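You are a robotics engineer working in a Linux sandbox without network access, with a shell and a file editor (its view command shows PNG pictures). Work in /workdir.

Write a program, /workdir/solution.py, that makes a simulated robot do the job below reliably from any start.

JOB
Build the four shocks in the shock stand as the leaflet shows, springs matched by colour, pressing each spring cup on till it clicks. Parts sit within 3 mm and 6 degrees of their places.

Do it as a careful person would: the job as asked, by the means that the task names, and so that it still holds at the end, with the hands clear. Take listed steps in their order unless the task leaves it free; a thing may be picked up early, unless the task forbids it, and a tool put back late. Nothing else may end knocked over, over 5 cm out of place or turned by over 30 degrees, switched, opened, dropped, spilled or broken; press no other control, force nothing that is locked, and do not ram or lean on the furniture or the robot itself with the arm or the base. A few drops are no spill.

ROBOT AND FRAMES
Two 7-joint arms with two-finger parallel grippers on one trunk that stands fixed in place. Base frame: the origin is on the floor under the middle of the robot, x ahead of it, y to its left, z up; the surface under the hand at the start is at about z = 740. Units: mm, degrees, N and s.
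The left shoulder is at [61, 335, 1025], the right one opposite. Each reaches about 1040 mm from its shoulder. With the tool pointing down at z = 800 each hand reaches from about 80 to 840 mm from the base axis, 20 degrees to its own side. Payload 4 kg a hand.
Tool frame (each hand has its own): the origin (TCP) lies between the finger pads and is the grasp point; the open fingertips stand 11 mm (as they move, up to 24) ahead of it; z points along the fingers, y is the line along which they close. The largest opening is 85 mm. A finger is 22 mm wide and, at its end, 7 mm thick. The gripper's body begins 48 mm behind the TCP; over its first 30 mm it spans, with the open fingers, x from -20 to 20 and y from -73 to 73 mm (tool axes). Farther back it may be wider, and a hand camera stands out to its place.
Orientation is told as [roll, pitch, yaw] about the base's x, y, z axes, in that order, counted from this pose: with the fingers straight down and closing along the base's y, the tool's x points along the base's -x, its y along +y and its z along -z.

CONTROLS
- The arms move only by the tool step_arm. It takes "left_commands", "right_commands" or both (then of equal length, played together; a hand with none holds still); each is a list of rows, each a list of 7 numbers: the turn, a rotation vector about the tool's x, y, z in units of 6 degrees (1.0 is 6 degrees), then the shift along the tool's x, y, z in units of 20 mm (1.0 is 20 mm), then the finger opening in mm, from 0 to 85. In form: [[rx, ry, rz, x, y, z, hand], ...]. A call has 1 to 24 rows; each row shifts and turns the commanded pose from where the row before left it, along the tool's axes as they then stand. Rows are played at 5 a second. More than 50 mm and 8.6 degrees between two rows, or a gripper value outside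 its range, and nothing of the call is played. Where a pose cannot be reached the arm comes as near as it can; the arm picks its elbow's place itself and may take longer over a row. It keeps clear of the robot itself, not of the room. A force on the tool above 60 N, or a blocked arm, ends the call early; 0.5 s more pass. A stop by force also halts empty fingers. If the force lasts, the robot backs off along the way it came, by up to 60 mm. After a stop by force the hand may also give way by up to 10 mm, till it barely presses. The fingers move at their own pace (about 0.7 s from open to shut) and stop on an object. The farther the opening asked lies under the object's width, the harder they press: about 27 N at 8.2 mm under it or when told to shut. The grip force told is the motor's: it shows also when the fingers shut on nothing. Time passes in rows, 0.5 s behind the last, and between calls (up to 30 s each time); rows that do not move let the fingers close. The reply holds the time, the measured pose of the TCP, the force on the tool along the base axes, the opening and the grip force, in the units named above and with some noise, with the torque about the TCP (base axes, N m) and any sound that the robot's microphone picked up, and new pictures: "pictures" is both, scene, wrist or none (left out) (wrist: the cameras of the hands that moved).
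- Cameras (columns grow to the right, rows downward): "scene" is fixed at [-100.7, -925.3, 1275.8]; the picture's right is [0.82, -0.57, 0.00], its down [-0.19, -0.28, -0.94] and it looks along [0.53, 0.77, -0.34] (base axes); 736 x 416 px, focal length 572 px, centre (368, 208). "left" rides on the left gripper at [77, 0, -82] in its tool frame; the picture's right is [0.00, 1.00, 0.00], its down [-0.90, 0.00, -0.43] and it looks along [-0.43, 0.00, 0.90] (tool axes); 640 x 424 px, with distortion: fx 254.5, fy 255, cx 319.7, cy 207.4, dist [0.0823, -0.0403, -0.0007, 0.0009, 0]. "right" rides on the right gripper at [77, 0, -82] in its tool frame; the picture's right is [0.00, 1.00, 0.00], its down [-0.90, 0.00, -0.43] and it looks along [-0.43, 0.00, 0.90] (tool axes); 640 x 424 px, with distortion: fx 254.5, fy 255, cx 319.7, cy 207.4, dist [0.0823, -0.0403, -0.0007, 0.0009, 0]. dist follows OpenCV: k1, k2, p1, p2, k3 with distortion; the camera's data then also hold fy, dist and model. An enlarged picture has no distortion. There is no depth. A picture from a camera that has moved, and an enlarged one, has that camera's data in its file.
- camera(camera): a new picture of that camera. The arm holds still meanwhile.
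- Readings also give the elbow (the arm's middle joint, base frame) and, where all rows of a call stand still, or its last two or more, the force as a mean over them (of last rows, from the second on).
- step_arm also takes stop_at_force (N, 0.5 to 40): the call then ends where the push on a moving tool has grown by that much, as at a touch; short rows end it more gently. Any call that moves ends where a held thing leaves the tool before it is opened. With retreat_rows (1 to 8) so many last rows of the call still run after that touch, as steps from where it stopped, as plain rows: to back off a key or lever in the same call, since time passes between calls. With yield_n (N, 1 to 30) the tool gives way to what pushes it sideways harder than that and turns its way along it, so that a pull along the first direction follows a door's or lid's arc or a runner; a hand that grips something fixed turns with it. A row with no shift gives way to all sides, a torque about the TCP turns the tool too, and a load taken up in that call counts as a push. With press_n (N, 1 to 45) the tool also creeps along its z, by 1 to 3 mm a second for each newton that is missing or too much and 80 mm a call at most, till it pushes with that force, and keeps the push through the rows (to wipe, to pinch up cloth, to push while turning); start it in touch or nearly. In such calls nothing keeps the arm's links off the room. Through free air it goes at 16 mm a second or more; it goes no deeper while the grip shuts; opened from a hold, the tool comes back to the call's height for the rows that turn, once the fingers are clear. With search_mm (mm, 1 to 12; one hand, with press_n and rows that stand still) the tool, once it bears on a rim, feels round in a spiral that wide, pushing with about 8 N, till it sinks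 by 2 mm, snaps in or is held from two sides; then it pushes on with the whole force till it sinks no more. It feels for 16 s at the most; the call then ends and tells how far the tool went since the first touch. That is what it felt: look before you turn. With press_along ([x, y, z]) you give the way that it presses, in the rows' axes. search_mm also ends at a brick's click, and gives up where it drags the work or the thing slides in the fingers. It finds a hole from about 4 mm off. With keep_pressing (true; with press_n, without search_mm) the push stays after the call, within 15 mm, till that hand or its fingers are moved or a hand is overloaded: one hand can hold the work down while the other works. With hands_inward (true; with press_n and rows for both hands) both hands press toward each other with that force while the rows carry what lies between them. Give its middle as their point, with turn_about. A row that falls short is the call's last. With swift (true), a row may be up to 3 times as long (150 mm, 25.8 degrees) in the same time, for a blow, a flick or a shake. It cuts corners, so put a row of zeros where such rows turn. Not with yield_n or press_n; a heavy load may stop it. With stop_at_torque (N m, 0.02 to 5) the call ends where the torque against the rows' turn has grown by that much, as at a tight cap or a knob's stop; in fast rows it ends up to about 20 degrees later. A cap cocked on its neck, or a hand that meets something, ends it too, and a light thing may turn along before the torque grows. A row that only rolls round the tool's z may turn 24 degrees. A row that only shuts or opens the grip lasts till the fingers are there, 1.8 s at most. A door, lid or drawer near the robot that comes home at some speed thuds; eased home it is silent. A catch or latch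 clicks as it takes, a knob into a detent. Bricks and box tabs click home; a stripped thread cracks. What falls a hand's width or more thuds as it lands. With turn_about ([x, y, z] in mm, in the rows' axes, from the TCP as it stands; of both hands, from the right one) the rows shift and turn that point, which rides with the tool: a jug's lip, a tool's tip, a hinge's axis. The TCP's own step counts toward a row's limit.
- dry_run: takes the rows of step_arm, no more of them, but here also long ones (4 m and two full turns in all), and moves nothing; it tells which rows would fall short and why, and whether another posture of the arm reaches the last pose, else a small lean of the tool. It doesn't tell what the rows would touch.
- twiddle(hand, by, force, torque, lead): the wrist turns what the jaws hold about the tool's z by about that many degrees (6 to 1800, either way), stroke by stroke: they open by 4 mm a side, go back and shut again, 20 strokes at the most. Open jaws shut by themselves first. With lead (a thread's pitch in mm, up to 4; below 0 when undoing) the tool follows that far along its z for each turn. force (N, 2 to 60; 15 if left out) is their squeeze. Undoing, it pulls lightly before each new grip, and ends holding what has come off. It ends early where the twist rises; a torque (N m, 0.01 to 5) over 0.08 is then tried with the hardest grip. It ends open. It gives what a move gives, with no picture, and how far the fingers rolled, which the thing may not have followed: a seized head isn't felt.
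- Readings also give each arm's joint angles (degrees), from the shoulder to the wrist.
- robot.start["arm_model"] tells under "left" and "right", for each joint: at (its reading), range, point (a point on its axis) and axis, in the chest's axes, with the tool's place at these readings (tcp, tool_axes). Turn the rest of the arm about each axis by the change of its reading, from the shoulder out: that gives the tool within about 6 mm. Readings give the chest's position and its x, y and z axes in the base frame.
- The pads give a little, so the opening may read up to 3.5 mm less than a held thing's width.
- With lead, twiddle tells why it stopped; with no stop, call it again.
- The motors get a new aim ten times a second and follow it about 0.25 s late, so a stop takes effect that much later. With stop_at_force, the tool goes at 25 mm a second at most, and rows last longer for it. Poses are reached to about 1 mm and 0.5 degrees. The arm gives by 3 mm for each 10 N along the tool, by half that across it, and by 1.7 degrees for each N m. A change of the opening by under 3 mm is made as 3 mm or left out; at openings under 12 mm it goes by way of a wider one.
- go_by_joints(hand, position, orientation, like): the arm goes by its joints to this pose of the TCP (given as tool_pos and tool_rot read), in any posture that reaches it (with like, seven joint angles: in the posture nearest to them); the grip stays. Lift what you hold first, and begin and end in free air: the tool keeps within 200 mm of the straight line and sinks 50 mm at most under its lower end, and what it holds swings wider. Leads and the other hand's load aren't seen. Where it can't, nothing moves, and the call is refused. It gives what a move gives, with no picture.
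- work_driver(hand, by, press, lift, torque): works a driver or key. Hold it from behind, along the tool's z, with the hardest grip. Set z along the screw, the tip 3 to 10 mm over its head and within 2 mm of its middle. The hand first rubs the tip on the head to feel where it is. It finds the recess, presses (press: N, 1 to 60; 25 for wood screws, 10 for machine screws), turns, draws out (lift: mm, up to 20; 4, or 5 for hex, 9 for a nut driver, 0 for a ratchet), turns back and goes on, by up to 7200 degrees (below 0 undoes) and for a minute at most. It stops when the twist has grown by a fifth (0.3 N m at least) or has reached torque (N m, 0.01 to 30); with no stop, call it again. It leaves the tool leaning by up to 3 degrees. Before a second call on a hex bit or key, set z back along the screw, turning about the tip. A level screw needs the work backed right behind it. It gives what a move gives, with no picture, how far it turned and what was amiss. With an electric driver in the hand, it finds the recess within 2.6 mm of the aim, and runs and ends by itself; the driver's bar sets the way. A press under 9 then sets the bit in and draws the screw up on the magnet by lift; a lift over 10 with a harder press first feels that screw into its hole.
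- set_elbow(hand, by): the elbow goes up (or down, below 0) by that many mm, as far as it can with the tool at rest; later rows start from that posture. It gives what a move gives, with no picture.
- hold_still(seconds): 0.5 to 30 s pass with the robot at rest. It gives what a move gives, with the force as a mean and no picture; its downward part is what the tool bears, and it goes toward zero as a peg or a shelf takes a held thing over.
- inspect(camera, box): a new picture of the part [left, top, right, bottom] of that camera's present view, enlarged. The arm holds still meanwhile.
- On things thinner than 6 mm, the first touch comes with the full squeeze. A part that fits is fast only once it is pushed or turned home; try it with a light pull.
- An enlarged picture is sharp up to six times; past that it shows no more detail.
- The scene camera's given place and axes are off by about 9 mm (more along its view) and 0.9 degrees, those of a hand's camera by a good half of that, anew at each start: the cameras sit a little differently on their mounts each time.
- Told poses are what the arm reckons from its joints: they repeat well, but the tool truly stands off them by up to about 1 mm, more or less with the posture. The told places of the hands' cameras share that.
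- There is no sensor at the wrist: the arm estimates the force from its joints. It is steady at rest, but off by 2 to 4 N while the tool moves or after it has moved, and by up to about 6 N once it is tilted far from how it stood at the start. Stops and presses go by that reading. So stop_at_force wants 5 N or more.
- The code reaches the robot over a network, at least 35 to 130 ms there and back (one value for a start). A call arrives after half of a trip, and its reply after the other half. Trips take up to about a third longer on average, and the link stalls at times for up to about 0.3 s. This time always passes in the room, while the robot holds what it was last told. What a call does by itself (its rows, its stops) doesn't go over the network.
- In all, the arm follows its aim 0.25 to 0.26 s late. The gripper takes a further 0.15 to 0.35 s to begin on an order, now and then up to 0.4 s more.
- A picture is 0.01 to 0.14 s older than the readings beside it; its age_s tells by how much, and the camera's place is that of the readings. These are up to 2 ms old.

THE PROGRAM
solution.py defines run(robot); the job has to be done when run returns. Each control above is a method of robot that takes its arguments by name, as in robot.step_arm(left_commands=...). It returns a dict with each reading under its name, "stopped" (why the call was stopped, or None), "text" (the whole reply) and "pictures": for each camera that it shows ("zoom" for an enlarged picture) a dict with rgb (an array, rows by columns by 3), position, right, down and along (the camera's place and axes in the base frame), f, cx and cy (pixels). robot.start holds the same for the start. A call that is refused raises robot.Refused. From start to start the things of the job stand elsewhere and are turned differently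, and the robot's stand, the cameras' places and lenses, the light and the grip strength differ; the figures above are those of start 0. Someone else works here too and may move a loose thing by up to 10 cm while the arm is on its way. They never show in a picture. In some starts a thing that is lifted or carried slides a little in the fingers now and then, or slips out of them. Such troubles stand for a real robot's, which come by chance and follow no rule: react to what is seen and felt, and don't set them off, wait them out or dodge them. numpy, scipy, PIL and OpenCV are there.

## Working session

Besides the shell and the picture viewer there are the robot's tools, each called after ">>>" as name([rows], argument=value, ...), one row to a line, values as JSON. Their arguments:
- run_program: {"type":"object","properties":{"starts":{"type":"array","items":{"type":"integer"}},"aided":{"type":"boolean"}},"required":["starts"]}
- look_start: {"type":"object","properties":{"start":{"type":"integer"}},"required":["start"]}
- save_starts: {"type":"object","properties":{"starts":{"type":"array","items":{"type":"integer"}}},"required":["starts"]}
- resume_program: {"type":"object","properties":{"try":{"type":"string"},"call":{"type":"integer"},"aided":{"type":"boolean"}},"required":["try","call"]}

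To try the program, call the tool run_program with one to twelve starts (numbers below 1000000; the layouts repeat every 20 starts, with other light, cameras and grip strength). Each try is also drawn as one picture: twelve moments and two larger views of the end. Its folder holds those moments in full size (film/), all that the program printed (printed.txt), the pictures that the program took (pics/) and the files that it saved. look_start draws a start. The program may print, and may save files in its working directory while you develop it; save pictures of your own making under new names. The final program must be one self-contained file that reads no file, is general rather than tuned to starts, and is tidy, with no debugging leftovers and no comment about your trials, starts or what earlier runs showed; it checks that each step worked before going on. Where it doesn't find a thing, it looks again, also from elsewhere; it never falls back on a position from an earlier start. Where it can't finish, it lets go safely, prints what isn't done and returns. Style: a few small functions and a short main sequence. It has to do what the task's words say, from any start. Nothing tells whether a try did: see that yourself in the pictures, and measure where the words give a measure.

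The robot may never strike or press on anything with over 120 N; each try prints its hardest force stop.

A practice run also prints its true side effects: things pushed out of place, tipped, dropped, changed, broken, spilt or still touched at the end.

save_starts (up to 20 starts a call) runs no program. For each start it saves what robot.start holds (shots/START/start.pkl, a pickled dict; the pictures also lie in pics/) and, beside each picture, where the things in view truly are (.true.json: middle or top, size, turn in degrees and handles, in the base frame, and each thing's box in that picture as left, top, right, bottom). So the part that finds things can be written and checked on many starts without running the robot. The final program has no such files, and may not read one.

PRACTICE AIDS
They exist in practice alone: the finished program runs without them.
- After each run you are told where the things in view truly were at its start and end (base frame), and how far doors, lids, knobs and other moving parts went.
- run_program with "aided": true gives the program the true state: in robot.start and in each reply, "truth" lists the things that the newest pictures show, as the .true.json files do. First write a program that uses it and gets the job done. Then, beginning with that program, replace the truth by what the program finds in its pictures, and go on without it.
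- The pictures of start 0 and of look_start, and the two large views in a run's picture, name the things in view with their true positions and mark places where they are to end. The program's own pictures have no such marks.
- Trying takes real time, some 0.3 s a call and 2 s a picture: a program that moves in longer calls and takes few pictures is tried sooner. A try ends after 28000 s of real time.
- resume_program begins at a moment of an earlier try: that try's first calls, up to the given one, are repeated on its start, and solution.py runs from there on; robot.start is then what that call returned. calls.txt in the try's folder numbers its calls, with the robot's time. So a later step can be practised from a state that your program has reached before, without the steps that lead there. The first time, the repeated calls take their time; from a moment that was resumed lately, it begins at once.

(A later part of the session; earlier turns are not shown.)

>>> run_program(starts=[285,205,171,125], aided=true)

```text
start 285: the program ran to its end; ended at 548 s after 362 calls; force stops 0; side effects: none; picture: runs/034_start285/film.png
truly, at the start (base frame, mm): shock stand middle [552.0, -85.0, 757.0], turned 22.0 degrees; short shock absorber middle [526.0, 318.0, 764.0], turned 97.0 degrees; long shock absorber middle [540.0, 273.0, 764.0], turned 97.0 degrees; long shock absorber middle [546.0, 228.0, 764.0], turned 97.0 degrees; short shock absorber middle [543.0, 181.0, 764.0], turned 97.0 degrees; long coil spring middle [550.0, -201.0, 782.0], turned -90.0 degrees; short coil spring middle [550.0, -247.0, 773.0], turned -90.0 degrees; short coil spring middle [550.0, -293.0, 773.0], turned -90.0 degrees; long coil spring middle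 [550.0, -339.0, 782.0], turned -90.0 degrees; spring cup middle [506.0, -184.0, 752.0], turned -99.0 degrees; spring cup middle [490.0, -247.0, 752.0], turned -90.0 degrees; spring cup middle [490.0, -293.0, 752.0], turned -90.0 degrees; spring cup middle [490.0, -339.0, 752.0], turned -90.0 degrees; peg board middle [520.0, -270.0, 751.0], turned -90.0 degrees; notched board middle [544.0, 250.0, 752.0], turned -83.0 degrees; leaflet middle [783.0, -11.0, 873.0], turned -94.0 degrees
truly, at the end (base frame, mm): shock stand middle [552.0, -85.0, 757.0], turned 22.0 degrees; short shock absorber middle [531.0, -94.0, 806.0], turned 23.0 degrees; long shock absorber middle [573.0, -77.0, 815.0], turned 22.0 degrees; long shock absorber middle [614.0, -61.0, 815.0], turned 23.0 degrees; short shock absorber middle [490.0, -110.0, 806.0], turned 22.0 degrees; long coil spring middle [550.0, -201.0, 782.0], turned -90.0 degrees; short coil spring middle [550.0, -247.0, 773.0], turned -90.0 degrees; short coil spring middle [550.0, -293.0, 773.0], turned -90.0 degrees; long coil spring middle [550.0, -339.0, 782.0], turned -90.0 degrees; spring cup middle [506.0, -184.0, 752.0], turned -99.0 degrees; spring cup middle [490.0, -247.0, 752.0], turned -90.0 degrees; spring cup middle [490.0, -293.0, 752.0], turned -90.0 degrees; spring cup middle [490.0, -339.0, 752.0], turned -90.0 degrees; peg board middle [520.0, -270.0, 751.0], turned -90.0 degrees; notched board middle [544.0, 250.0, 752.0], turned -83.0 degrees; sensor plug middle [635.0, 485.0, 746.0], turned 90.0 degrees
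179 EYE v24 score 0.59 askew 6.2 true 7
181 EYE v25 score 0.35 askew -4.5 true 7
184 EYE v26 score 0.60 askew 8.5 true 7
186 EYE v27 score 0.44 askew 1.9 true 7
200 EYE v28 score 0.53 askew 4.2 true 3
202 EYE v29 score 0.46 askew 1.1 true 3
216 EYE v30 score 0.67 askew 0.6 true 0
219 EYE v31 score 0.69 askew 0.6 true 0
302 EYE v41 score 0.74 askew -75.3 true -70
304 EYE v42 score 0.75 askew -74.7 true -70
317 EYE v43 score 0.79 askew -28.0 true -24
320 EYE v44 score 0.71 askew -24.6 true -24
333 EYE v45 score 0.74 askew 2.4 true 1
335 EYE v46 score 0.60 askew 2.2 true 1
414 EYE v56 score 0.67 askew -21.3 true -20
416 EYE v57 score 0.81 askew -20.8 true -20
428 EYE v58 score 0.75 askew 1.0 true 0
430 EYE v59 score 0.69 askew 0.3 true 0
510 EYE v69 score 0.75 askew -82.5 true -85
513 EYE v70 score 0.76 askew 87.2 true -85
525 EYE v71 score 0.74 askew -43.1 true -41
528 EYE v72 score 0.75 askew -42.9 true -41
540 EYE v73 score 0.83 askew 1.7 true 2
543 EYE v74 score 0.81 askew 0.3 true 2
544 Not done, as test ends. Still to be put in: blue spring, blue spring, orange spring, orange spring, dark cup, dark cup, dark cup, dark cup.

start 205: the program ran to its end; ended at 540 s after 342 calls; force stops 0; side effects: none; picture: runs/034_start205/film.png
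truly, at the start (base frame, mm): shock stand middle [552.0, -85.0, 757.0], turned 22.0 degrees; short shock absorber middle [525.0, 318.0, 764.0], turned 97.0 degrees; long shock absorber middle [540.0, 273.0, 764.0], turned 97.0 degrees; long shock absorber middle [546.0, 228.0, 764.0], turned 97.0 degrees; short shock absorber middle [543.0, 181.0, 764.0], turned 97.0 degrees; long coil spring middle [550.0, -201.0, 782.0], turned -90.0 degrees; short coil spring middle [550.0, -247.0, 773.0], turned -90.0 degrees; short coil spring middle [550.0, -293.0, 773.0], turned -90.0 degrees; long coil spring middle [550.0, -339.0, 782.0], turned -90.0 degrees; spring cup middle [506.0, -184.0, 752.0], turned -99.0 degrees; spring cup middle [490.0, -247.0, 752.0], turned -90.0 degrees; spring cup middle [490.0, -293.0, 752.0], turned -90.0 degrees; spring cup middle [490.0, -339.0, 752.0], turned -90.0 degrees; peg board middle [520.0, -270.0, 751.0], turned -90.0 degrees; leaflet middle [783.0, -10.0, 873.0], turned -94.0 degrees; notched board middle [544.0, 251.0, 752.0], turned -83.0 degrees
truly, at the end (base frame, mm): shock stand middle [552.0, -85.0, 757.0], turned 22.0 degrees; short shock absorber middle [531.0, -93.0, 806.0], turned 23.0 degrees; long shock absorber middle [612.0, -60.0, 815.0], turned 24.0 degrees; long shock absorber middle [573.0, -77.0, 815.0], turned 24.0 degrees; short shock absorber middle [490.0, -110.0, 806.0], turned 23.0 degrees; long coil spring middle [550.0, -201.0, 782.0], turned -90.0 degrees; short coil spring middle [550.0, -247.0, 773.0], turned -90.0 degrees; short coil spring middle [550.0, -293.0, 773.0], turned -90.0 degrees; long coil spring middle [550.0, -339.0, 782.0], turned -90.0 degrees; spring cup middle [506.0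, -184.0, 752.0], turned -99.0 degrees; spring cup middle [490.0, -247.0, 752.0], turned -90.0 degrees; spring cup middle [490.0, -293.0, 752.0], turned -90.0 degrees; spring cup middle [490.0, -339.0, 752.0], turned -90.0 degrees; peg board middle [520.0, -270.0, 751.0], turned -90.0 degrees; notched board middle [544.0, 250.0, 752.0], turned -82.0 degrees; sensor plug middle [634.0, 485.0, 746.0], turned 90.0 degrees
179 EYE v24 score 0.54 askew 7.7 true 7
182 EYE v25 score 0.54 askew 5.5 true 7
196 EYE v26 score 0.67 askew 2.9 true 1
199 EYE v27 score 0.57 askew -2.2 true 1
285 EYE v37 score 0.75 askew -76.1 true -70
288 EYE v38 score 0.75 askew -76.0 true -70
302 EYE v39 score 0.79 askew -29.3 true -25
304 EYE v40 score 0.72 askew -26.2 true -25
318 EYE v41 score 0.80 askew 2.8 true 2
320 EYE v42 score 0.75 askew 0.2 true 2
403 EYE v52 score 0.72 askew -19.7 true -19
405 EYE v53 score 0.81 askew -20.5 true -19
418 EYE v54 score 0.78 askew -2.6 true -1
421 EYE v55 score 0.72 askew -3.4 true -1
434 EYE v56 score 0.86 askew 0.9 true 2
436 EYE v57 score 0.83 askew -1.2 true 2
517 EYE v67 score 0.86 askew 9.2 true 10
519 EYE v68 score 0.86 askew 9.0 true 10
532 EYE v69 score 0.75 askew -0.5 true 2
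535 EYE v70 score 0.86 askew 1.2 true 2
537 Not done, as test ends. Still to be put in: blue spring, blue spring, orange spring, orange spring, dark cup, dark cup, dark cup, dark cup.

start 171: the program ran to its end; ended at 542 s after 342 calls; force stops 0; side effects: none; picture: runs/034_start171/film.png
truly, at the start (base frame, mm): shock stand middle [381.0, -6.0, 757.0], turned 17.0 degrees; short shock absorber middle [403.0, 313.0, 764.0], turned 92.0 degrees; long shock absorber middle [414.0, 267.0, 764.0], turned 92.0 degrees; long shock absorber middle [416.0, 221.0, 764.0], turned 92.0 degrees; short shock absorber middle [409.0, 175.0, 764.0], turned 92.0 degrees; long coil spring middle [446.0, -137.0, 752.0], turned 175.0 degrees; short coil spring middle [456.0, -254.0, 773.0], turned -95.0 degrees; short coil spring middle [453.0, -300.0, 773.0], turned -95.0 degrees; long coil spring middle [524.0, -334.0, 752.0], turned -90.0 degrees; spring cup middle [400.0, -203.0, 752.0], turned -95.0 degrees; spring cup middle [397.0, -249.0, 752.0], turned -95.0 degrees; spring cup middle [393.0, -295.0, 752.0], turned -95.0 degrees; spring cup middle [389.0, -341.0, 752.0], turned -95.0 degrees; leaflet middle [681.0, 8.0, 873.0], turned -108.0 degrees; notched board middle [416.0, 244.0, 752.0], turned -88.0 degrees; peg board middle [425.0, -275.0, 751.0], turned -95.0 degrees
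truly, at the end (base frame, mm): shock stand middle [381.0, -6.0, 757.0], turned 17.0 degrees; short shock absorber middle [318.0, -26.0, 806.0], turned 19.0 degrees; long shock absorber middle [402.0, 0.0, 815.0], turned 19.0 degrees; long shock absorber middle [445.0, 14.0, 815.0], turned 19.0 degrees; short shock absorber middle [360.0, -13.0, 806.0], turned 17.0 degrees; long coil spring middle [446.0, -137.0, 752.0], turned 175.0 degrees; short coil spring middle [456.0, -254.0, 773.0], turned -95.0 degrees; short coil spring middle [453.0, -300.0, 773.0], turned -95.0 degrees; long coil spring middle [524.0, -334.0, 752.0], turned -90.0 degrees; spring cup middle [400.0, -203.0, 752.0], turned -95.0 degrees; spring cup middle [397.0, -249.0, 752.0], turned -95.0 degrees; spring cup middle [393.0, -295.0, 752.0], turned -95.0 degrees; spring cup middle [389.0, -341.0, 752.0], turned -95.0 degrees; sensor plug middle [534.0, 485.0, 746.0], turned 90.0 degrees; peg board middle [425.0, -275.0, 751.0], turned -95.0 degrees; sensor plug middle [534.0, 527.0, 746.0], turned 90.0 degrees
178 EYE v24 score 0.74 askew -81.9 true -89
180 EYE v25 score 0.72 askew 87.8 true -89
195 EYE v26 score 0.74 askew -49.6 true -44
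198 EYE v27 score 0.79 askew -47.9 true -44
211 EYE v28 score 0.65 askew 0.4 true 2
214 EYE v29 score 0.71 askew -2.2 true 2
298 EYE v39 score 0.82 askew -42.8 true -38
300 EYE v40 score 0.79 askew -41.0 true -38
314 EYE v41 score 0.69 askew 4.7 true 4
317 EYE v42 score 0.74 askew 2.9 true 4
332 EYE v43 score 0.74 askew -0.6 true -0
334 EYE v44 score 0.71 askew -0.6 true -0
417 EYE v54 score 0.78 askew -5.0 true -3
420 EYE v55 score 0.78 askew -5.1 true -3
433 EYE v56 score 0.77 askew -0.4 true 2
436 EYE v57 score 0.78 askew -1.4 true 2
517 EYE v67 score 0.76 askew 51.5 true 48
520 EYE v68 score 0.82 askew 52.0 true 48
534 EYE v69 score 0.78 askew 0.1 true 2
537 EYE v70 score 0.78 askew -1.1 true 2
538 Not done, as test ends. Still to be put in: blue spring, blue spring, orange spring, orange spring, dark cup, dark cup, dark cup, dark cup.

start 125: the program ran to its end; ended at 556 s after 355 calls; force stops 0; side effects: none; picture: runs/034_start125/film.png
truly, at the start (base frame, mm): shock stand middle [552.0, -85.0, 757.0], turned 22.0 degrees; short shock absorber middle [525.0, 318.0, 764.0], turned 97.0 degrees; long shock absorber middle [540.0, 273.0, 764.0], turned 97.0 degrees; long shock absorber middle [546.0, 228.0, 764.0], turned 97.0 degrees; short shock absorber middle [543.0, 181.0, 764.0], turned 97.0 degrees; long coil spring middle [550.0, -201.0, 782.0], turned -90.0 degrees; short coil spring middle [550.0, -247.0, 773.0], turned -90.0 degrees; short coil spring middle [550.0, -293.0, 773.0], turned -90.0 degrees; long coil spring middle [550.0, -339.0, 782.0], turned -90.0 degrees; spring cup middle [506.0, -184.0, 752.0], turned -99.0 degrees; spring cup middle [490.0, -247.0, 752.0], turned -90.0 degrees; spring cup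 middle [490.0, -293.0, 752.0], turned -90.0 degrees; spring cup middle [490.0, -339.0, 752.0], turned -90.0 degrees; peg board middle [520.0, -270.0, 751.0], turned -90.0 degrees; notched board middle [544.0, 251.0, 752.0], turned -83.0 degrees; leaflet middle [783.0, -10.0, 873.0], turned -94.0 degrees
truly, at the end (base frame, mm): shock stand middle [552.0, -85.0, 757.0], turned 22.0 degrees; short shock absorber middle [490.0, -109.0, 806.0], turned 23.0 degrees; long shock absorber middle [572.0, -77.0, 815.0], turned 23.0 degrees; long shock absorber middle [613.0, -61.0, 815.0], turned 24.0 degrees; short shock absorber middle [531.0, -93.0, 806.0], turned 23.0 degrees; long coil spring middle [550.0, -201.0, 782.0], turned -90.0 degrees; short coil spring middle [550.0, -247.0, 773.0], turned -90.0 degrees; short coil spring middle [550.0, -293.0, 773.0], turned -90.0 degrees; long coil spring middle [550.0, -339.0, 782.0], turned -90.0 degrees; spring cup middle [506.0, -184.0, 752.0], turned -99.0 degrees; spring cup middle [490.0, -247.0, 752.0], turned -90.0 degrees; spring cup middle [490.0, -293.0, 752.0], turned -90.0 degrees; spring cup middle [490.0, -339.0, 752.0], turned -90.0 degrees; peg board middle [520.0, -270.0, 751.0], turned -90.0 degrees; notched board middle [544.0, 251.0, 752.0], turned -83.0 degrees; sensor plug middle [634.0, 485.0, 746.0], turned 90.0 degrees
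174 EYE v24 score 0.69 askew 7.6 true 7
177 EYE v25 score 0.63 askew 5.5 true 7
191 EYE v26 score 0.81 askew 1.6 true 1
194 EYE v27 score 0.71 askew -1.6 true 1
278 EYE v37 score 0.74 askew -79.7 true -78
280 EYE v38 score 0.75 askew -79.6 true -78
294 EYE v39 score 0.83 askew -32.8 true -29
297 EYE v40 score 0.81 askew -29.1 true -29
310 EYE v41 score 0.82 askew 1.3 true 1
312 EYE v42 score 0.81 askew 0.1 true 1
395 EYE v52 score 0.81 askew -16.9 true -18
397 EYE v53 score 0.86 askew -17.8 true -18
410 EYE v54 score 0.86 askew -3.9 true -3
413 EYE v55 score 0.81 askew -3.8 true -3
425 EYE v56 score 0.86 askew 0.7 true 1
428 EYE v57 score 0.86 askew -0.7 true 1
515 EYE v67 score 0.75 askew -83.5 true -85
518 EYE v68 score 0.76 askew -88.3 true -85
532 EYE v69 score 0.79 askew -45.3 true -42
535 EYE v70 score 0.84 askew -42.8 true -42
548 EYE v71 score 0.86 askew 1.7 true 2
551 EYE v72 score 0.86 askew 0.5 true 2
552 Not done, as test ends. Still to be put in: blue spring, blue spring, orange spring, orange spring, dark cup, dark cup, dark cup, dark cup.
```

```bash
cd /workdir/w; cat p1.py p2.py p3.py p4.py > ../solution.py; cp ../solution.py clean_035.py; cd ..; python3 -c "import solution"; grep -nE "truth|open\(|pickle|imwrite|debug|_LOG" solution.py; wc -l solution.py; sed -n '/^def seated_grip/,/^def lay_down/p' solution.py
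```

```text
1211 solution.py
def seated_grip(bench, arm, seat, avoid=(0, 0, 0)):
    """The best grip on a part in its seat: the part turned to suit the hand, the grip and its width."""
    grips = list(top_grips(bench, arm, seat, seat, [0]))
    if not grips:
        raise Trouble("the seat is out of reach")
    _, held, width = min(grips, key=lambda option: option[0])
    return bench.in_base(best_placing(bench, arm, held, seat, avoid)[1]), held, width


def pinch(arm, poses, width):
    """Goes down to the first pose, shuts the fingers, passes through the other poses and lets go."""
    pos, rot = poses[0]
    arm.opening = width + 12
    arm.travel(arm.above(pos, rot), rot)
    if arm.feel_to(pos, rot)[0] < 4:
        arm.set_fingers(0)
        arm.play(poses, stop_at_force=15.0)
        arm.set_fingers(width + 12)
    arm.rise()


def centre_spring(bench, arm, seat):
    """Squeezes a cup and the top of its spring into line, from a new side, as the cup may be caught on the coil."""
    cup, held, width = seated_grip(bench, arm, seat, avoid=arm.rot[:, 1])
    pos, rot = hand_pose(cup, held)
    pinch(arm, [(pos - 6 * UP, rot)], width)


def eye_turn(bench, arm, seat, pos, rot):
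    """How far a seated shock's eye is turned from facing across the row, as seen from above a pose; NaN if unseen."""
    arm.travel(arm.above(pos, rot), rot)
    goal = bench.in_base(seat.spun(90))
    view = arm.look(goal.cloud(), 12)
    eye = fit_eye(fit(goal, [view], bench.fixtures(), SEATED, goal.pos, reach=3), view, bench.fixtures())
    return bearing(eye.axis) - bearing(goal.rot[:, 0]) if eye.score > FOUND - 0.1 else np.nan


def square_eye(bench, arm, seat):
    """Turns a shock in its socket till two views agree that its eye faces across the row, as in the leaflet."""
    shock, held, width = seated_grip(bench, arm, seat)
    for aside in (8, 16, 8, 24, 8, 16, 8):
        first, second = (eye_turn(bench, arm, seat, *hand_pose(shock.spun(spin), held)) for spin in (aside, -aside))
        doubt = (second - first + 90) % 180 - 90
        askew = (first + doubt / 2 + 90) % 180 - 90
        if abs(doubt) < 8 + abs(askew) / 6:
            if abs(askew) < 2.5:
                return
            spins = np.linspace(0.5, -0.5, 9) * np.clip(askew, -45, 45)
            pinch(arm, [hand_pose(shock.spun(spin), held) for spin in spins], width)
    print(f"Not made sure: that the eye of a {seat.colour} shock faces across the row.")


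def is_seated(bench, arm, seat):
    """Whether the hand's camera shows the part in its seat, from where it is or else from other sides."""
    if np.linalg.norm((bench.in_base(seat).pos - arm.pos)[:2]) > 50:
        return False
    arm.rise()
    for winding in None, 90, 210:
        if winding:
            rot = hand_down(bearing(bench.stand.pos - arm.shoulder) + arm.sign * winding)
            arm.travel(arm.above(bench.in_base(seat).pos, rot), rot)
            renew_stand(bench, arm)
        goal = bench.in_base(seat)
        seen = fit(goal, [arm.look(goal.cloud(), 12)], bench.fixtures(), SEATED, goal.pos, reach=3)
        if seen.score > FOUND and np.linalg.norm(seen.pos - goal.pos) < 3 and angle(seen.axis, UP) < 6:
            return True
    return False


def is_home(bench, arm, seat):
    """Whether the part is in its seat for good: a shock is first turned square, a cup pressed till it clicks."""
    if seat.kind == "shock" and is_seated(bench, arm, seat):
        square_eye(bench, arm, seat)
    for attempt in range(4):
        if not is_seated(bench, arm, seat):
            return False
        if seat.kind == "cup" and not arm.clicked:
            if attempt:
                centre_spring(bench, arm, seat)
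            press_home(bench, arm, seat, 13 + attempt)
        if seat.kind != "cup" or arm.clicked:
            return True
    return False


def lay_down(bench, arm):
```

>>> run_program(starts=[289,291,292,293,294,295,296,297,298,299,305,310])

```text
start 289: the program ran to its end; ended at 956 s after 572 calls; force stops 0; side effects: none; picture: runs/035_start289/film.png
truly, at the start (base frame, mm): shock stand middle [430.0, 26.0, 757.0], turned 151.0 degrees; short shock absorber middle [480.0, 365.0, 764.0], turned 92.0 degrees; long shock absorber middle [490.0, 320.0, 764.0], turned 92.0 degrees; long shock absorber middle [491.0, 274.0, 764.0], turned 92.0 degrees; short shock absorber middle [484.0, 227.0, 764.0], turned 92.0 degrees; long coil spring middle [521.0, -84.0, 752.0], turned -179.0 degrees; short coil spring middle [512.0, -176.0, 773.0], turned -50.0 degrees; short coil spring middle [500.0, -243.0, 773.0], turned -90.0 degrees; long coil spring middle [500.0, -289.0, 782.0], turned -90.0 degrees; spring cup middle [400.0, -150.0, 750.0], turned 37.0 degrees; spring cup middle [440.0, -197.0, 752.0], turned -90.0 degrees; spring cup middle [440.0, -243.0, 752.0], turned -90.0 degrees; spring cup middle [440.0, -289.0, 752.0], turned -90.0 degrees; peg board middle [470.0, -220.0, 751.0], turned -90.0 degrees; notched board middle [492.0, 297.0, 752.0], turned -88.0 degrees; leaflet middle [721.0, 111.0, 873.0], turned -96.0 degrees
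truly, at the end (base frame, mm): shock stand middle [430.0, 26.0, 757.0], turned 151.0 degrees; short shock absorber middle [450.0, 16.0, 806.0], turned -27.0 degrees; long shock absorber middle [411.0, 37.0, 815.0], turned -26.0 degrees; long shock absorber middle [372.0, 58.0, 815.0], turned -28.0 degrees; short shock absorber middle [489.0, -5.0, 806.0], turned -28.0 degrees; long coil spring middle [411.0, 38.0, 820.0], turned 17.0 degrees; short coil spring middle [489.0, -5.0, 811.0], turned 9.0 degrees; short coil spring middle [450.0, 16.0, 811.0], turned -43.0 degrees; long coil spring middle [372.0, 57.0, 820.0], turned -8.0 degrees; spring cup middle [372.0, 58.0, 860.0], turned -21.0 degrees; spring cup middle [489.0, -5.0, 842.0], turned -19.0 degrees; spring cup middle [411.0, 37.0, 860.0], turned -5.0 degrees; spring cup middle [450.0, 16.0, 842.0], turned -22.0 degrees; notched board middle [492.0, 296.0, 752.0], turned -88.0 degrees; sensor plug middle [585.0, 535.0, 746.0], turned 90.0 degrees; peg board middle [470.0, -220.0, 751.0], turned -90.0 degrees

start 291: the program ran to its end; ended at 939 s after 574 calls; force stops 0; side effects: none; picture: runs/035_start291/film.png
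truly, at the start (base frame, mm): shock stand middle [381.0, -6.0, 757.0], turned 17.0 degrees; short shock absorber middle [403.0, 313.0, 764.0], turned 92.0 degrees; long shock absorber middle [414.0, 267.0, 764.0], turned 92.0 degrees; long shock absorber middle [416.0, 221.0, 764.0], turned 92.0 degrees; short shock absorber middle [409.0, 175.0, 764.0], turned 92.0 degrees; long coil spring middle [446.0, -137.0, 752.0], turned 175.0 degrees; short coil spring middle [456.0, -254.0, 773.0], turned -95.0 degrees; short coil spring middle [453.0, -300.0, 773.0], turned -95.0 degrees; long coil spring middle [524.0, -334.0, 752.0], turned -90.0 degrees; spring cup middle [400.0, -203.0, 752.0], turned -95.0 degrees; spring cup middle [397.0, -249.0, 752.0], turned -95.0 degrees; spring cup middle [393.0, -295.0, 752.0], turned -95.0 degrees; spring cup middle [389.0, -341.0, 752.0], turned -95.0 degrees; leaflet middle [681.0, 8.0, 873.0], turned -108.0 degrees; notched board middle [416.0, 244.0, 752.0], turned -88.0 degrees; peg board middle [425.0, -275.0, 751.0], turned -95.0 degrees
truly, at the end (base frame, mm): shock stand middle [381.0, -6.0, 757.0], turned 17.0 degrees; short shock absorber middle [319.0, -26.0, 806.0], turned 17.0 degrees; long shock absorber middle [402.0, 0.0, 815.0], turned 19.0 degrees; long shock absorber middle [444.0, 14.0, 815.0], turned 20.0 degrees; short shock absorber middle [360.0, -13.0, 806.0], turned 18.0 degrees; long coil spring middle [445.0, 14.0, 820.0], turned 132.0 degrees; short coil spring middle [360.0, -12.0, 811.0], turned -87.0 degrees; short coil spring middle [319.0, -25.0, 811.0], turned -88.0 degrees; long coil spring middle [401.0, 0.0, 820.0], turned -68.0 degrees; spring cup middle [360.0, -13.0, 842.0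], turned -104.0 degrees; spring cup middle [319.0, -26.0, 842.0], turned -96.0 degrees; spring cup middle [402.0, 0.0, 860.0], turned -96.0 degrees; spring cup middle [444.0, 14.0, 860.0], turned -108.0 degrees; sensor plug middle [534.0, 485.0, 746.0], turned 90.0 degrees; peg board middle [425.0, -275.0, 751.0], turned -95.0 degrees; sensor plug middle [534.0, 527.0, 746.0], turned 90.0 degrees

start 292: the program ran to its end; ended at 1026 s after 608 calls; force stops 0; side effects: none; picture: runs/035_start292/film.png
truly, at the start (base frame, mm): shock stand middle [445.0, 127.0, 757.0], turned 170.0 degrees; short shock absorber middle [465.0, 462.0, 764.0], turned 76.0 degrees; long shock absorber middle [463.0, 415.0, 764.0], turned 76.0 degrees; long shock absorber middle [452.0, 370.0, 764.0], turned 76.0 degrees; short shock absorber middle [433.0, 328.0, 764.0], turned 76.0 degrees; long coil spring middle [508.0, 20.0, 752.0], turned -1.0 degrees; short coil spring middle [506.0, -102.0, 773.0], turned -96.0 degrees; short coil spring middle [527.0, -145.0, 773.0], turned -76.0 degrees; long coil spring middle [571.0, -210.0, 752.0], turned 80.0 degrees; spring cup middle [422.0, -19.0, 750.0], turned -177.0 degrees; spring cup middle [446.0, -96.0, 752.0], turned -96.0 degrees; spring cup middle [442.0, -141.0, 752.0], turned -96.0 degrees; spring cup middle [437.0, -187.0, 752.0], turned -96.0 degrees; peg board middle [474.0, -122.0, 751.0], turned -96.0 degrees; leaflet middle [698.0, 184.0, 873.0], turned -98.0 degrees; notched board middle [459.0, 393.0, 752.0], turned -104.0 degrees
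truly, at the end (base frame, mm): shock stand middle [445.0, 127.0, 757.0], turned 170.0 degrees; short shock absorber middle [467.0, 124.0, 806.0], turned -12.0 degrees; long shock absorber middle [424.0, 132.0, 815.0], turned -11.0 degrees; long shock absorber middle [381.0, 139.0, 815.0], turned -10.0 degrees; short shock absorber middle [511.0, 116.0, 806.0], turned -11.0 degrees; long coil spring middle [381.0, 139.0, 820.0], turned 6.0 degrees; short coil spring middle [467.0, 125.0, 811.0], turned -136.0 degrees; short coil spring middle [510.0, 116.0, 811.0], turned -25.0 degrees; long coil spring middle [424.0, 132.0, 820.0], turned -179.0 degrees; spring cup middle [381.0, 139.0, 860.0], turned -163.0 degrees; spring cup middle [511.0, 116.0, 842.0], turned 173.0 degrees; spring cup middle [467.0, 124.0, 842.0], turned 163.0 degrees; spring cup middle [424.0, 132.0, 860.0], turned -17.0 degrees; notched board middle [459.0, 393.0, 752.0], turned -104.0 degrees; sensor plug middle [585.0, 635.0, 746.0], turned 90.0 degrees; peg board middle [475.0, -122.0, 751.0], turned -96.0 degrees
Trying again: the fingers did not close on the cup.

start 293: the program ran to its end; ended at 1086 s after 639 calls; force stops 0; side effects: none; picture: runs/035_start293/film.png
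truly, at the start (base frame, mm): shock stand middle [426.0, -2.0, 757.0], turned 55.0 degrees; short shock absorber middle [490.0, 381.0, 764.0], turned 88.0 degrees; long shock absorber middle [497.0, 334.0, 764.0], turned 88.0 degrees; long shock absorber middle [495.0, 289.0, 764.0], turned 88.0 degrees; short shock absorber middle [484.0, 243.0, 764.0], turned 88.0 degrees; long coil spring middle [500.0, -151.0, 782.0], turned -90.0 degrees; short coil spring middle [500.0, -197.0, 773.0], turned -90.0 degrees; short coil spring middle [500.0, -243.0, 773.0], turned -90.0 degrees; long coil spring middle [574.0, -282.0, 752.0], turned -89.0 degrees; spring cup middle [398.0, -180.0, 748.0], turned -156.0 degrees; spring cup middle [440.0, -197.0, 752.0], turned -90.0 degrees; spring cup middle [456.0, -245.0, 752.0], turned 4.0 degrees; spring cup middle [440.0, -289.0, 752.0], turned -90.0 degrees; peg board middle [470.0, -220.0, 751.0], turned -90.0 degrees; leaflet middle [706.0, 43.0, 873.0], turned -91.0 degrees; notched board middle [497.0, 311.0, 752.0], turned -92.0 degrees
truly, at the end (base frame, mm): shock stand middle [426.0, -2.0, 757.0], turned 55.0 degrees; short shock absorber middle [414.0, -19.0, 806.0], turned 54.0 degrees; long shock absorber middle [439.0, 16.0, 815.0], turned 54.0 degrees; long shock absorber middle [465.0, 53.0, 815.0], turned 55.0 degrees; short shock absorber middle [389.0, -55.0, 806.0], turned 55.0 degrees; long coil spring middle [465.0, 53.0, 820.0], turned -69.0 degrees; short coil spring middle [413.0, -19.0, 811.0], turned -88.0 degrees; short coil spring middle [389.0, -55.0, 811.0], turned -81.0 degrees; long coil spring middle [440.0, 15.0, 820.0], turned -19.0 degrees; spring cup middle [465.0, 53.0, 860.0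], turned 107.0 degrees; spring cup middle [389.0, -55.0, 842.0], turned 4.0 degrees; spring cup middle [414.0, -19.0, 842.0], turned 30.0 degrees; spring cup middle [439.0, 16.0, 860.0], turned -67.0 degrees; notched board middle [497.0, 312.0, 752.0], turned -92.0 degrees; peg board middle [471.0, -226.0, 751.0], turned -90.0 degrees; sensor plug middle [584.0, 535.0, 746.0], turned 90.0 degrees
Trying again: the part left the fingers.
Trying again: the part left the fingers.
Trying again: the fingers met something beside the shock.

start 294: the program ran to its end; ended at 906 s after 559 calls; force stops 0; side effects: none; picture: runs/035_start294/film.png
truly, at the start (base frame, mm): shock stand middle [579.0, -66.0, 757.0], turned -38.0 degrees; short shock absorber middle [556.0, 248.0, 764.0], turned 74.0 degrees; long shock absorber middle [552.0, 201.0, 764.0], turned 74.0 degrees; long shock absorber middle [539.0, 157.0, 764.0], turned 74.0 degrees; short shock absorber middle [518.0, 116.0, 764.0], turned 74.0 degrees; long coil spring middle [603.0, -220.0, 782.0], turned 146.0 degrees; short coil spring middle [585.0, -271.0, 773.0], turned -2.0 degrees; short coil spring middle [576.0, -319.0, 773.0], turned -142.0 degrees; long coil spring middle [607.0, -395.0, 782.0], turned 115.0 degrees; spring cup middle [540.0, -239.0, 752.0], turned -96.0 degrees; spring cup middle [508.0, -279.0, 752.0], turned 169.0 degrees; spring cup middle [531.0, -331.0, 752.0], turned -96.0 degrees; spring cup middle [527.0, -377.0, 752.0], turned -96.0 degrees; peg board middle [563.0, -311.0, 751.0], turned -96.0 degrees; notched board middle [547.0, 179.0, 752.0], turned -106.0 degrees
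truly, at the end (base frame, mm): shock stand middle [579.0, -66.0, 757.0], turned -38.0 degrees; short shock absorber middle [527.0, -24.0, 806.0], turned -38.0 degrees; long shock absorber middle [597.0, -79.0, 815.0], turned -38.0 degrees; long shock absorber middle [632.0, -106.0, 815.0], turned -37.0 degrees; short shock absorber middle [561.0, -53.0, 806.0], turned -39.0 degrees; long coil spring middle [632.0, -107.0, 820.0], turned 97.0 degrees; short coil spring middle [561.0, -53.0, 811.0], turned 71.0 degrees; short coil spring middle [526.0, -24.0, 811.0], turned -85.0 degrees; long coil spring middle [597.0, -79.0, 820.0], turned -156.0 degrees; spring cup middle [527.0, -24.0, 842.0], turned -44.0 degrees; spring cup middle [632.0, -106.0, 860.0], turned 124.0 degrees; spring cup middle [561.0, -53.0, 842.0], turned -36.0 degrees; spring cup middle [597.0, -79.0, 860.0], turned -52.0 degrees; peg board middle [563.0, -311.0, 751.0], turned -96.0 degrees; sensor plug middle [685.0, 435.0, 746.0], turned 90.0 degrees; notched board middle [547.0, 180.0, 752.0], turned -106.0 degrees

start 295: the program ran to its end; ended at 1036 s after 594 calls; force stops 0; side effects: none; picture: runs/035_start295/film.png
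truly, at the start (base frame, mm): shock stand middle [537.0, 133.0, 757.0], turned -82.0 degrees; short shock absorber middle [506.0, 460.0, 764.0], turned 84.0 degrees; long shock absorber middle [510.0, 413.0, 764.0], turned 84.0 degrees; long shock absorber middle [505.0, 367.0, 764.0], turned 84.0 degrees; short shock absorber middle [491.0, 322.0, 764.0], turned 84.0 degrees; long coil spring middle [660.0, -29.0, 752.0], turned 169.0 degrees; short coil spring middle [562.0, -125.0, 773.0], turned -95.0 degrees; short coil spring middle [558.0, -171.0, 773.0], turned -95.0 degrees; long coil spring middle [554.0, -216.0, 782.0], turned -95.0 degrees; spring cup middle [391.0, -48.0, 746.0], turned 96.0 degrees; spring cup middle [521.0, -110.0, 752.0], turned 92.0 degrees; spring cup middle [473.0, -148.0, 752.0], turned 127.0 degrees; spring cup middle [494.0, -211.0, 752.0], turned -95.0 degrees; notched board middle [508.0, 390.0, 752.0], turned -96.0 degrees; peg board middle [530.0, -145.0, 751.0], turned -95.0 degrees; leaflet middle [760.0, 207.0, 873.0], turned -86.0 degrees
truly, at the end (base frame, mm): shock stand middle [537.0, 133.0, 757.0], turned -82.0 degrees; short shock absorber middle [534.0, 154.0, 806.0], turned 98.0 degrees; long shock absorber middle [546.0, 67.0, 815.0], turned -82.0 degrees; long shock absorber middle [540.0, 111.0, 815.0], turned 98.0 degrees; short shock absorber middle [529.0, 198.0, 806.0], turned 98.0 degrees; long coil spring middle [545.0, 66.0, 820.0], turned -136.0 degrees; short coil spring middle [528.0, 198.0, 811.0], turned -78.0 degrees; short coil spring middle [534.0, 153.0, 811.0], turned -70.0 degrees; long coil spring middle [541.0, 112.0, 820.0], turned -60.0 degrees; spring cup middle [529.0, 198.0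, 842.0], turned 78.0 degrees; spring cup middle [540.0, 111.0, 860.0], turned 152.0 degrees; spring cup middle [546.0, 67.0, 860.0], turned 98.0 degrees; spring cup middle [534.0, 154.0, 842.0], turned -123.0 degrees; notched board middle [508.0, 391.0, 752.0], turned -96.0 degrees; peg board middle [530.0, -145.0, 751.0], turned -95.0 degrees; sensor plug middle [635.0, 635.0, 746.0], turned 90.0 degrees

start 296: the program ran to its end; ended at 946 s after 572 calls; force stops 0; side effects: none; picture: runs/035_start296/film.png
truly, at the start (base frame, mm): shock stand middle [510.0, 78.0, 757.0], turned -18.0 degrees; short shock absorber middle [502.0, 405.0, 764.0], turned 116.0 degrees; long shock absorber middle [530.0, 368.0, 764.0], turned 116.0 degrees; long shock absorber middle [550.0, 326.0, 764.0], turned 116.0 degrees; short shock absorber middle [561.0, 281.0, 764.0], turned 116.0 degrees; long coil spring middle [624.0, -92.0, 752.0], turned 91.0 degrees; short coil spring middle [550.0, -147.0, 773.0], turned -90.0 degrees; short coil spring middle [550.0, -193.0, 773.0], turned -90.0 degrees; long coil spring middle [550.0, -239.0, 782.0], turned -90.0 degrees; spring cup middle [534.0, -80.0, 752.0], turned -13.0 degrees; spring cup middle [459.0, -114.0, 752.0], turned 74.0 degrees; spring cup middle [492.0, -167.0, 752.0], turned -75.0 degrees; spring cup middle [490.0, -239.0, 752.0], turned -90.0 degrees; peg board middle [520.0, -170.0, 751.0], turned -90.0 degrees; notched board middle [541.0, 347.0, 752.0], turned -64.0 degrees; leaflet middle [770.0, 110.0, 873.0], turned -92.0 degrees
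truly, at the end (base frame, mm): shock stand middle [510.0, 78.0, 757.0], turned -18.0 degrees; short shock absorber middle [448.0, 100.0, 806.0], turned -18.0 degrees; long shock absorber middle [531.0, 72.0, 815.0], turned -18.0 degrees; long shock absorber middle [573.0, 57.0, 815.0], turned 163.0 degrees; short shock absorber middle [489.0, 86.0, 806.0], turned -18.0 degrees; long coil spring middle [573.0, 57.0, 820.0], turned 148.0 degrees; short coil spring middle [448.0, 100.0, 811.0], turned -16.0 degrees; short coil spring middle [490.0, 86.0, 811.0], turned -32.0 degrees; long coil spring middle [531.0, 72.0, 820.0], turned -119.0 degrees; spring cup middle [573.0, 57.0, 860.0], turned 11.0 degrees; spring cup middle [531.0, 72.0, 860.0], turned 143.0 degrees; spring cup middle [489.0, 86.0, 842.0], turned 7.0 degrees; spring cup middle [448.0, 100.0, 842.0], turned -24.0 degrees; notched board middle [542.0, 345.0, 752.0], turned -64.0 degrees; peg board middle [520.0, -170.0, 751.0], turned -90.0 degrees; sensor plug middle [635.0, 585.0, 746.0], turned 90.0 degrees

start 297: the program ran to its end; ended at 1000 s after 595 calls; force stops 0; side effects: none; picture: runs/035_start297/film.png
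truly, at the start (base frame, mm): shock stand middle [458.0, 95.0, 757.0], turned -103.0 degrees; short shock absorber middle [399.0, 412.0, 764.0], turned 77.0 degrees; long shock absorber middle [397.0, 366.0, 764.0], turned 77.0 degrees; long shock absorber middle [387.0, 321.0, 764.0], turned 77.0 degrees; short shock absorber middle [368.0, 278.0, 764.0], turned 77.0 degrees; long coil spring middle [481.0, -72.0, 782.0], turned -175.0 degrees; short coil spring middle [468.0, -138.0, 773.0], turned -109.0 degrees; short coil spring middle [453.0, -182.0, 773.0], turned -109.0 degrees; long coil spring middle [436.0, -292.0, 752.0], turned -19.0 degrees; spring cup middle [427.0, -75.0, 752.0], turned -109.0 degrees; spring cup middle [412.0, -119.0, 752.0], turned -109.0 degrees; spring cup middle [414.0, -166.0, 752.0], turned 116.0 degrees; spring cup middle [382.0, -206.0, 752.0], turned -109.0 degrees; peg board middle [432.0, -150.0, 751.0], turned -109.0 degrees; leaflet middle [670.0, 131.0, 873.0], turned -84.0 degrees; notched board middle [393.0, 343.0, 752.0], turned -103.0 degrees
truly, at the end (base frame, mm): shock stand middle [458.0, 95.0, 757.0], turned -103.0 degrees; short shock absorber middle [473.0, 159.0, 806.0], turned 76.0 degrees; long shock absorber middle [453.0, 74.0, 815.0], turned -104.0 degrees; long shock absorber middle [442.0, 31.0, 815.0], turned -103.0 degrees; short shock absorber middle [463.0, 116.0, 806.0], turned 77.0 degrees; long coil spring middle [442.0, 31.0, 820.0], turned -159.0 degrees; short coil spring middle [463.0, 116.0, 811.0], turned -88.0 degrees; short coil spring middle [474.0, 160.0, 811.0], turned -81.0 degrees; long coil spring middle [453.0, 74.0, 820.0], turned -58.0 degrees; spring cup middle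 [463.0, 116.0, 842.0], turned -68.0 degrees; spring cup middle [473.0, 159.0, 842.0], turned -138.0 degrees; spring cup middle [453.0, 74.0, 860.0], turned -176.0 degrees; spring cup middle [442.0, 31.0, 860.0], turned -83.0 degrees; notched board middle [393.0, 343.0, 752.0], turned -103.0 degrees; sensor plug middle [534.0, 585.0, 746.0], turned 90.0 degrees; sensor plug middle [534.0, 627.0, 746.0], turned 90.0 degrees

start 298: the program ran to its end; ended at 1029 s after 627 calls; force stops 0; side effects: none; picture: runs/035_start298/film.png
truly, at the start (base frame, mm): shock stand middle [525.0, 16.0, 757.0], turned 149.0 degrees; short shock absorber middle [522.0, 311.0, 764.0], turned 86.0 degrees; long shock absorber middle [527.0, 264.0, 764.0], turned 86.0 degrees; long shock absorber middle [524.0, 218.0, 764.0], turned 86.0 degrees; short shock absorber middle [512.0, 173.0, 764.0], turned 86.0 degrees; long coil spring middle [556.0, -181.0, 782.0], turned 62.0 degrees; short coil spring middle [550.0, -247.0, 773.0], turned -90.0 degrees; short coil spring middle [572.0, -300.0, 773.0], turned 139.0 degrees; long coil spring middle [543.0, -425.0, 752.0], turned 180.0 degrees; spring cup middle [490.0, -201.0, 752.0], turned -90.0 degrees; spring cup middle [490.0, -247.0, 752.0], turned -90.0 degrees; spring cup middle [490.0, -293.0, 752.0], turned -90.0 degrees; spring cup middle [490.0, -339.0, 752.0], turned -90.0 degrees; peg board middle [520.0, -270.0, 751.0], turned -90.0 degrees; notched board middle [527.0, 241.0, 752.0], turned -94.0 degrees; leaflet middle [773.0, 4.0, 873.0], turned -98.0 degrees
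truly, at the end (base frame, mm): shock stand middle [525.0, 16.0, 757.0], turned 149.0 degrees; short shock absorber middle [581.0, -18.0, 806.0], turned -31.0 degrees; long shock absorber middle [507.0, 26.0, 815.0], turned -30.0 degrees; long shock absorber middle [470.0, 50.0, 815.0], turned -31.0 degrees; short shock absorber middle [544.0, 5.0, 806.0], turned -31.0 degrees; long coil spring middle [469.0, 50.0, 820.0], turned 131.0 degrees; short coil spring middle [581.0, -18.0, 811.0], turned -17.0 degrees; short coil spring middle [543.0, 5.0, 811.0], turned -137.0 degrees; long coil spring middle [507.0, 26.0, 820.0], turned 133.0 degrees; spring cup middle [581.0, -18.0, 842.0], turned -137.0 degrees; spring cup middle [544.0, 5.0, 842.0], turned -26.0 degrees; spring cup middle [507.0, 26.0, 860.0], turned -25.0 degrees; spring cup middle [470.0, 50.0, 860.0], turned -23.0 degrees; peg board middle [520.0, -270.0, 751.0], turned -90.0 degrees; notched board middle [527.0, 239.0, 752.0], turned -94.0 degrees; sensor plug middle [635.0, 485.0, 746.0], turned 90.0 degrees
Trying again: the part left the fingers.

start 299: the program ran to its end; ended at 905 s after 557 calls; force stops 0; side effects: none; picture: runs/035_start299/film.png
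truly, at the start (base frame, mm): shock stand middle [456.0, 47.0, 757.0], turned -41.0 degrees; short shock absorber middle [458.0, 355.0, 764.0], turned 77.0 degrees; long shock absorber middle [456.0, 308.0, 764.0], turned 77.0 degrees; long shock absorber middle [445.0, 263.0, 764.0], turned 77.0 degrees; short shock absorber middle [426.0, 220.0, 764.0], turned 77.0 degrees; long coil spring middle [530.0, -81.0, 752.0], turned -14.0 degrees; short coil spring middle [500.0, -199.0, 773.0], turned -93.0 degrees; short coil spring middle [498.0, -245.0, 773.0], turned -93.0 degrees; long coil spring middle [519.0, -292.0, 782.0], turned 45.0 degrees; spring cup middle [442.0, -150.0, 752.0], turned -93.0 degrees; spring cup middle [440.0, -196.0, 752.0], turned -93.0 degrees; spring cup middle [438.0, -242.0, 752.0], turned -93.0 degrees; spring cup middle [436.0, -288.0, 752.0], turned -93.0 degrees; peg board middle [469.0, -221.0, 751.0], turned -93.0 degrees; leaflet middle [719.0, 15.0, 873.0], turned -84.0 degrees; notched board middle [451.0, 285.0, 752.0], turned -103.0 degrees
truly, at the end (base frame, mm): shock stand middle [456.0, 47.0, 757.0], turned -41.0 degrees; short shock absorber middle [406.0, 91.0, 806.0], turned -40.0 degrees; long shock absorber middle [472.0, 33.0, 815.0], turned -41.0 degrees; long shock absorber middle [505.0, 3.0, 815.0], turned -40.0 degrees; short shock absorber middle [440.0, 62.0, 806.0], turned -42.0 degrees; long coil spring middle [505.0, 2.0, 820.0], turned 60.0 degrees; short coil spring middle [407.0, 91.0, 811.0], turned -38.0 degrees; short coil spring middle [440.0, 62.0, 811.0], turned -64.0 degrees; long coil spring middle [473.0, 33.0, 820.0], turned 120.0 degrees; spring cup middle [505.0, 3.0, 860.0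], turned -36.0 degrees; spring cup middle [406.0, 91.0, 842.0], turned -33.0 degrees; spring cup middle [440.0, 62.0, 842.0], turned -34.0 degrees; spring cup middle [472.0, 33.0, 860.0], turned -38.0 degrees; notched board middle [451.0, 285.0, 752.0], turned -103.0 degrees; peg board middle [470.0, -220.0, 751.0], turned -92.0 degrees; sensor plug middle [584.0, 535.0, 746.0], turned 90.0 degrees

start 305: the program ran to its end; ended at 953 s after 559 calls; force stops 0; side effects: none; picture: runs/035_start305/film.png
truly, at the start (base frame, mm): shock stand middle [552.0, -85.0, 757.0], turned 22.0 degrees; short shock absorber middle [525.0, 318.0, 764.0], turned 97.0 degrees; long shock absorber middle [540.0, 273.0, 764.0], turned 97.0 degrees; long shock absorber middle [546.0, 228.0, 764.0], turned 97.0 degrees; short shock absorber middle [543.0, 181.0, 764.0], turned 97.0 degrees; long coil spring middle [550.0, -201.0, 782.0], turned -90.0 degrees; short coil spring middle [550.0, -247.0, 773.0], turned -90.0 degrees; short coil spring middle [550.0, -293.0, 773.0], turned -90.0 degrees; long coil spring middle [550.0, -339.0, 782.0], turned -90.0 degrees; spring cup middle [506.0, -184.0, 752.0], turned -99.0 degrees; spring cup middle [490.0, -247.0, 752.0], turned -90.0 degrees; spring cup middle [490.0, -293.0, 752.0], turned -90.0 degrees; spring cup middle [490.0, -339.0, 752.0], turned -90.0 degrees; notched board middle [544.0, 251.0, 752.0], turned -83.0 degrees; peg board middle [520.0, -270.0, 751.0], turned -90.0 degrees; leaflet middle [783.0, -10.0, 873.0], turned -94.0 degrees
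truly, at the end (base frame, mm): shock stand middle [552.0, -85.0, 757.0], turned 22.0 degrees; short shock absorber middle [491.0, -110.0, 806.0], turned 21.0 degrees; long shock absorber middle [613.0, -60.0, 815.0], turned 24.0 degrees; long shock absorber middle [573.0, -77.0, 815.0], turned 22.0 degrees; short shock absorber middle [531.0, -92.0, 806.0], turned 22.0 degrees; long coil spring middle [573.0, -76.0, 820.0], turned -85.0 degrees; short coil spring middle [531.0, -92.0, 811.0], turned -112.0 degrees; short coil spring middle [491.0, -110.0, 811.0], turned -106.0 degrees; long coil spring middle [613.0, -60.0, 820.0], turned -70.0 degrees; spring cup middle [491.0, -110.0, 842.0], turned -77.0 degrees; spring cup middle [613.0, -60.0, 860.0], turned -45.0 degrees; spring cup middle [531.0, -92.0, 842.0], turned -93.0 degrees; spring cup middle [573.0, -77.0, 860.0], turned -101.0 degrees; peg board middle [520.0, -270.0, 751.0], turned -90.0 degrees; notched board middle [544.0, 250.0, 752.0], turned -83.0 degrees; sensor plug middle [634.0, 485.0, 746.0], turned 90.0 degrees
Trying again: the fingers met something beside the cup.

start 310: the program ran to its end; ended at 999 s after 601 calls; force stops 0; side effects: none; picture: runs/035_start310/film.png
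truly, at the start (base frame, mm): shock stand middle [528.0, -12.0, 757.0], turned 53.0 degrees; short shock absorber middle [491.0, 312.0, 764.0], turned 108.0 degrees; long shock absorber middle [514.0, 271.0, 764.0], turned 108.0 degrees; long shock absorber middle [528.0, 228.0, 764.0], turned 108.0 degrees; short shock absorber middle [534.0, 181.0, 764.0], turned 108.0 degrees; long coil spring middle [618.0, -204.0, 752.0], turned 91.0 degrees; short coil spring middle [550.0, -247.0, 773.0], turned -90.0 degrees; short coil spring middle [550.0, -293.0, 773.0], turned -90.0 degrees; long coil spring middle [540.0, -409.0, 752.0], turned -4.0 degrees; spring cup middle [449.0, -211.0, 749.0], turned -93.0 degrees; spring cup middle [490.0, -247.0, 752.0], turned -90.0 degrees; spring cup middle [490.0, -293.0, 752.0], turned -90.0 degrees; spring cup middle [490.0, -339.0, 752.0], turned -90.0 degrees; peg board middle [520.0, -270.0, 751.0], turned -90.0 degrees; notched board middle [522.0, 250.0, 752.0], turned -72.0 degrees; leaflet middle [756.0, -28.0, 873.0], turned -85.0 degrees
truly, at the end (base frame, mm): shock stand middle [528.0, -12.0, 757.0], turned 53.0 degrees; short shock absorber middle [489.0, -65.0, 806.0], turned 53.0 degrees; long shock absorber middle [541.0, 5.0, 815.0], turned 54.0 degrees; long shock absorber middle [568.0, 40.0, 815.0], turned 55.0 degrees; short shock absorber middle [515.0, -30.0, 806.0], turned 57.0 degrees; long coil spring middle [540.0, 5.0, 820.0], turned -145.0 degrees; short coil spring middle [489.0, -65.0, 811.0], turned -72.0 degrees; short coil spring middle [516.0, -30.0, 811.0], turned -56.0 degrees; long coil spring middle [568.0, 40.0, 820.0], turned -23.0 degrees; spring cup middle [568.0, 40.0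, 860.0], turned -29.0 degrees; spring cup middle [489.0, -65.0, 842.0], turned -157.0 degrees; spring cup middle [515.0, -30.0, 842.0], turned -82.0 degrees; spring cup middle [541.0, 5.0, 860.0], turned -101.0 degrees; peg board middle [520.0, -270.0, 751.0], turned -90.0 degrees; notched board middle [522.0, 250.0, 752.0], turned -72.0 degrees; sensor plug middle [634.0, 485.0, 746.0], turned 90.0 degrees
```

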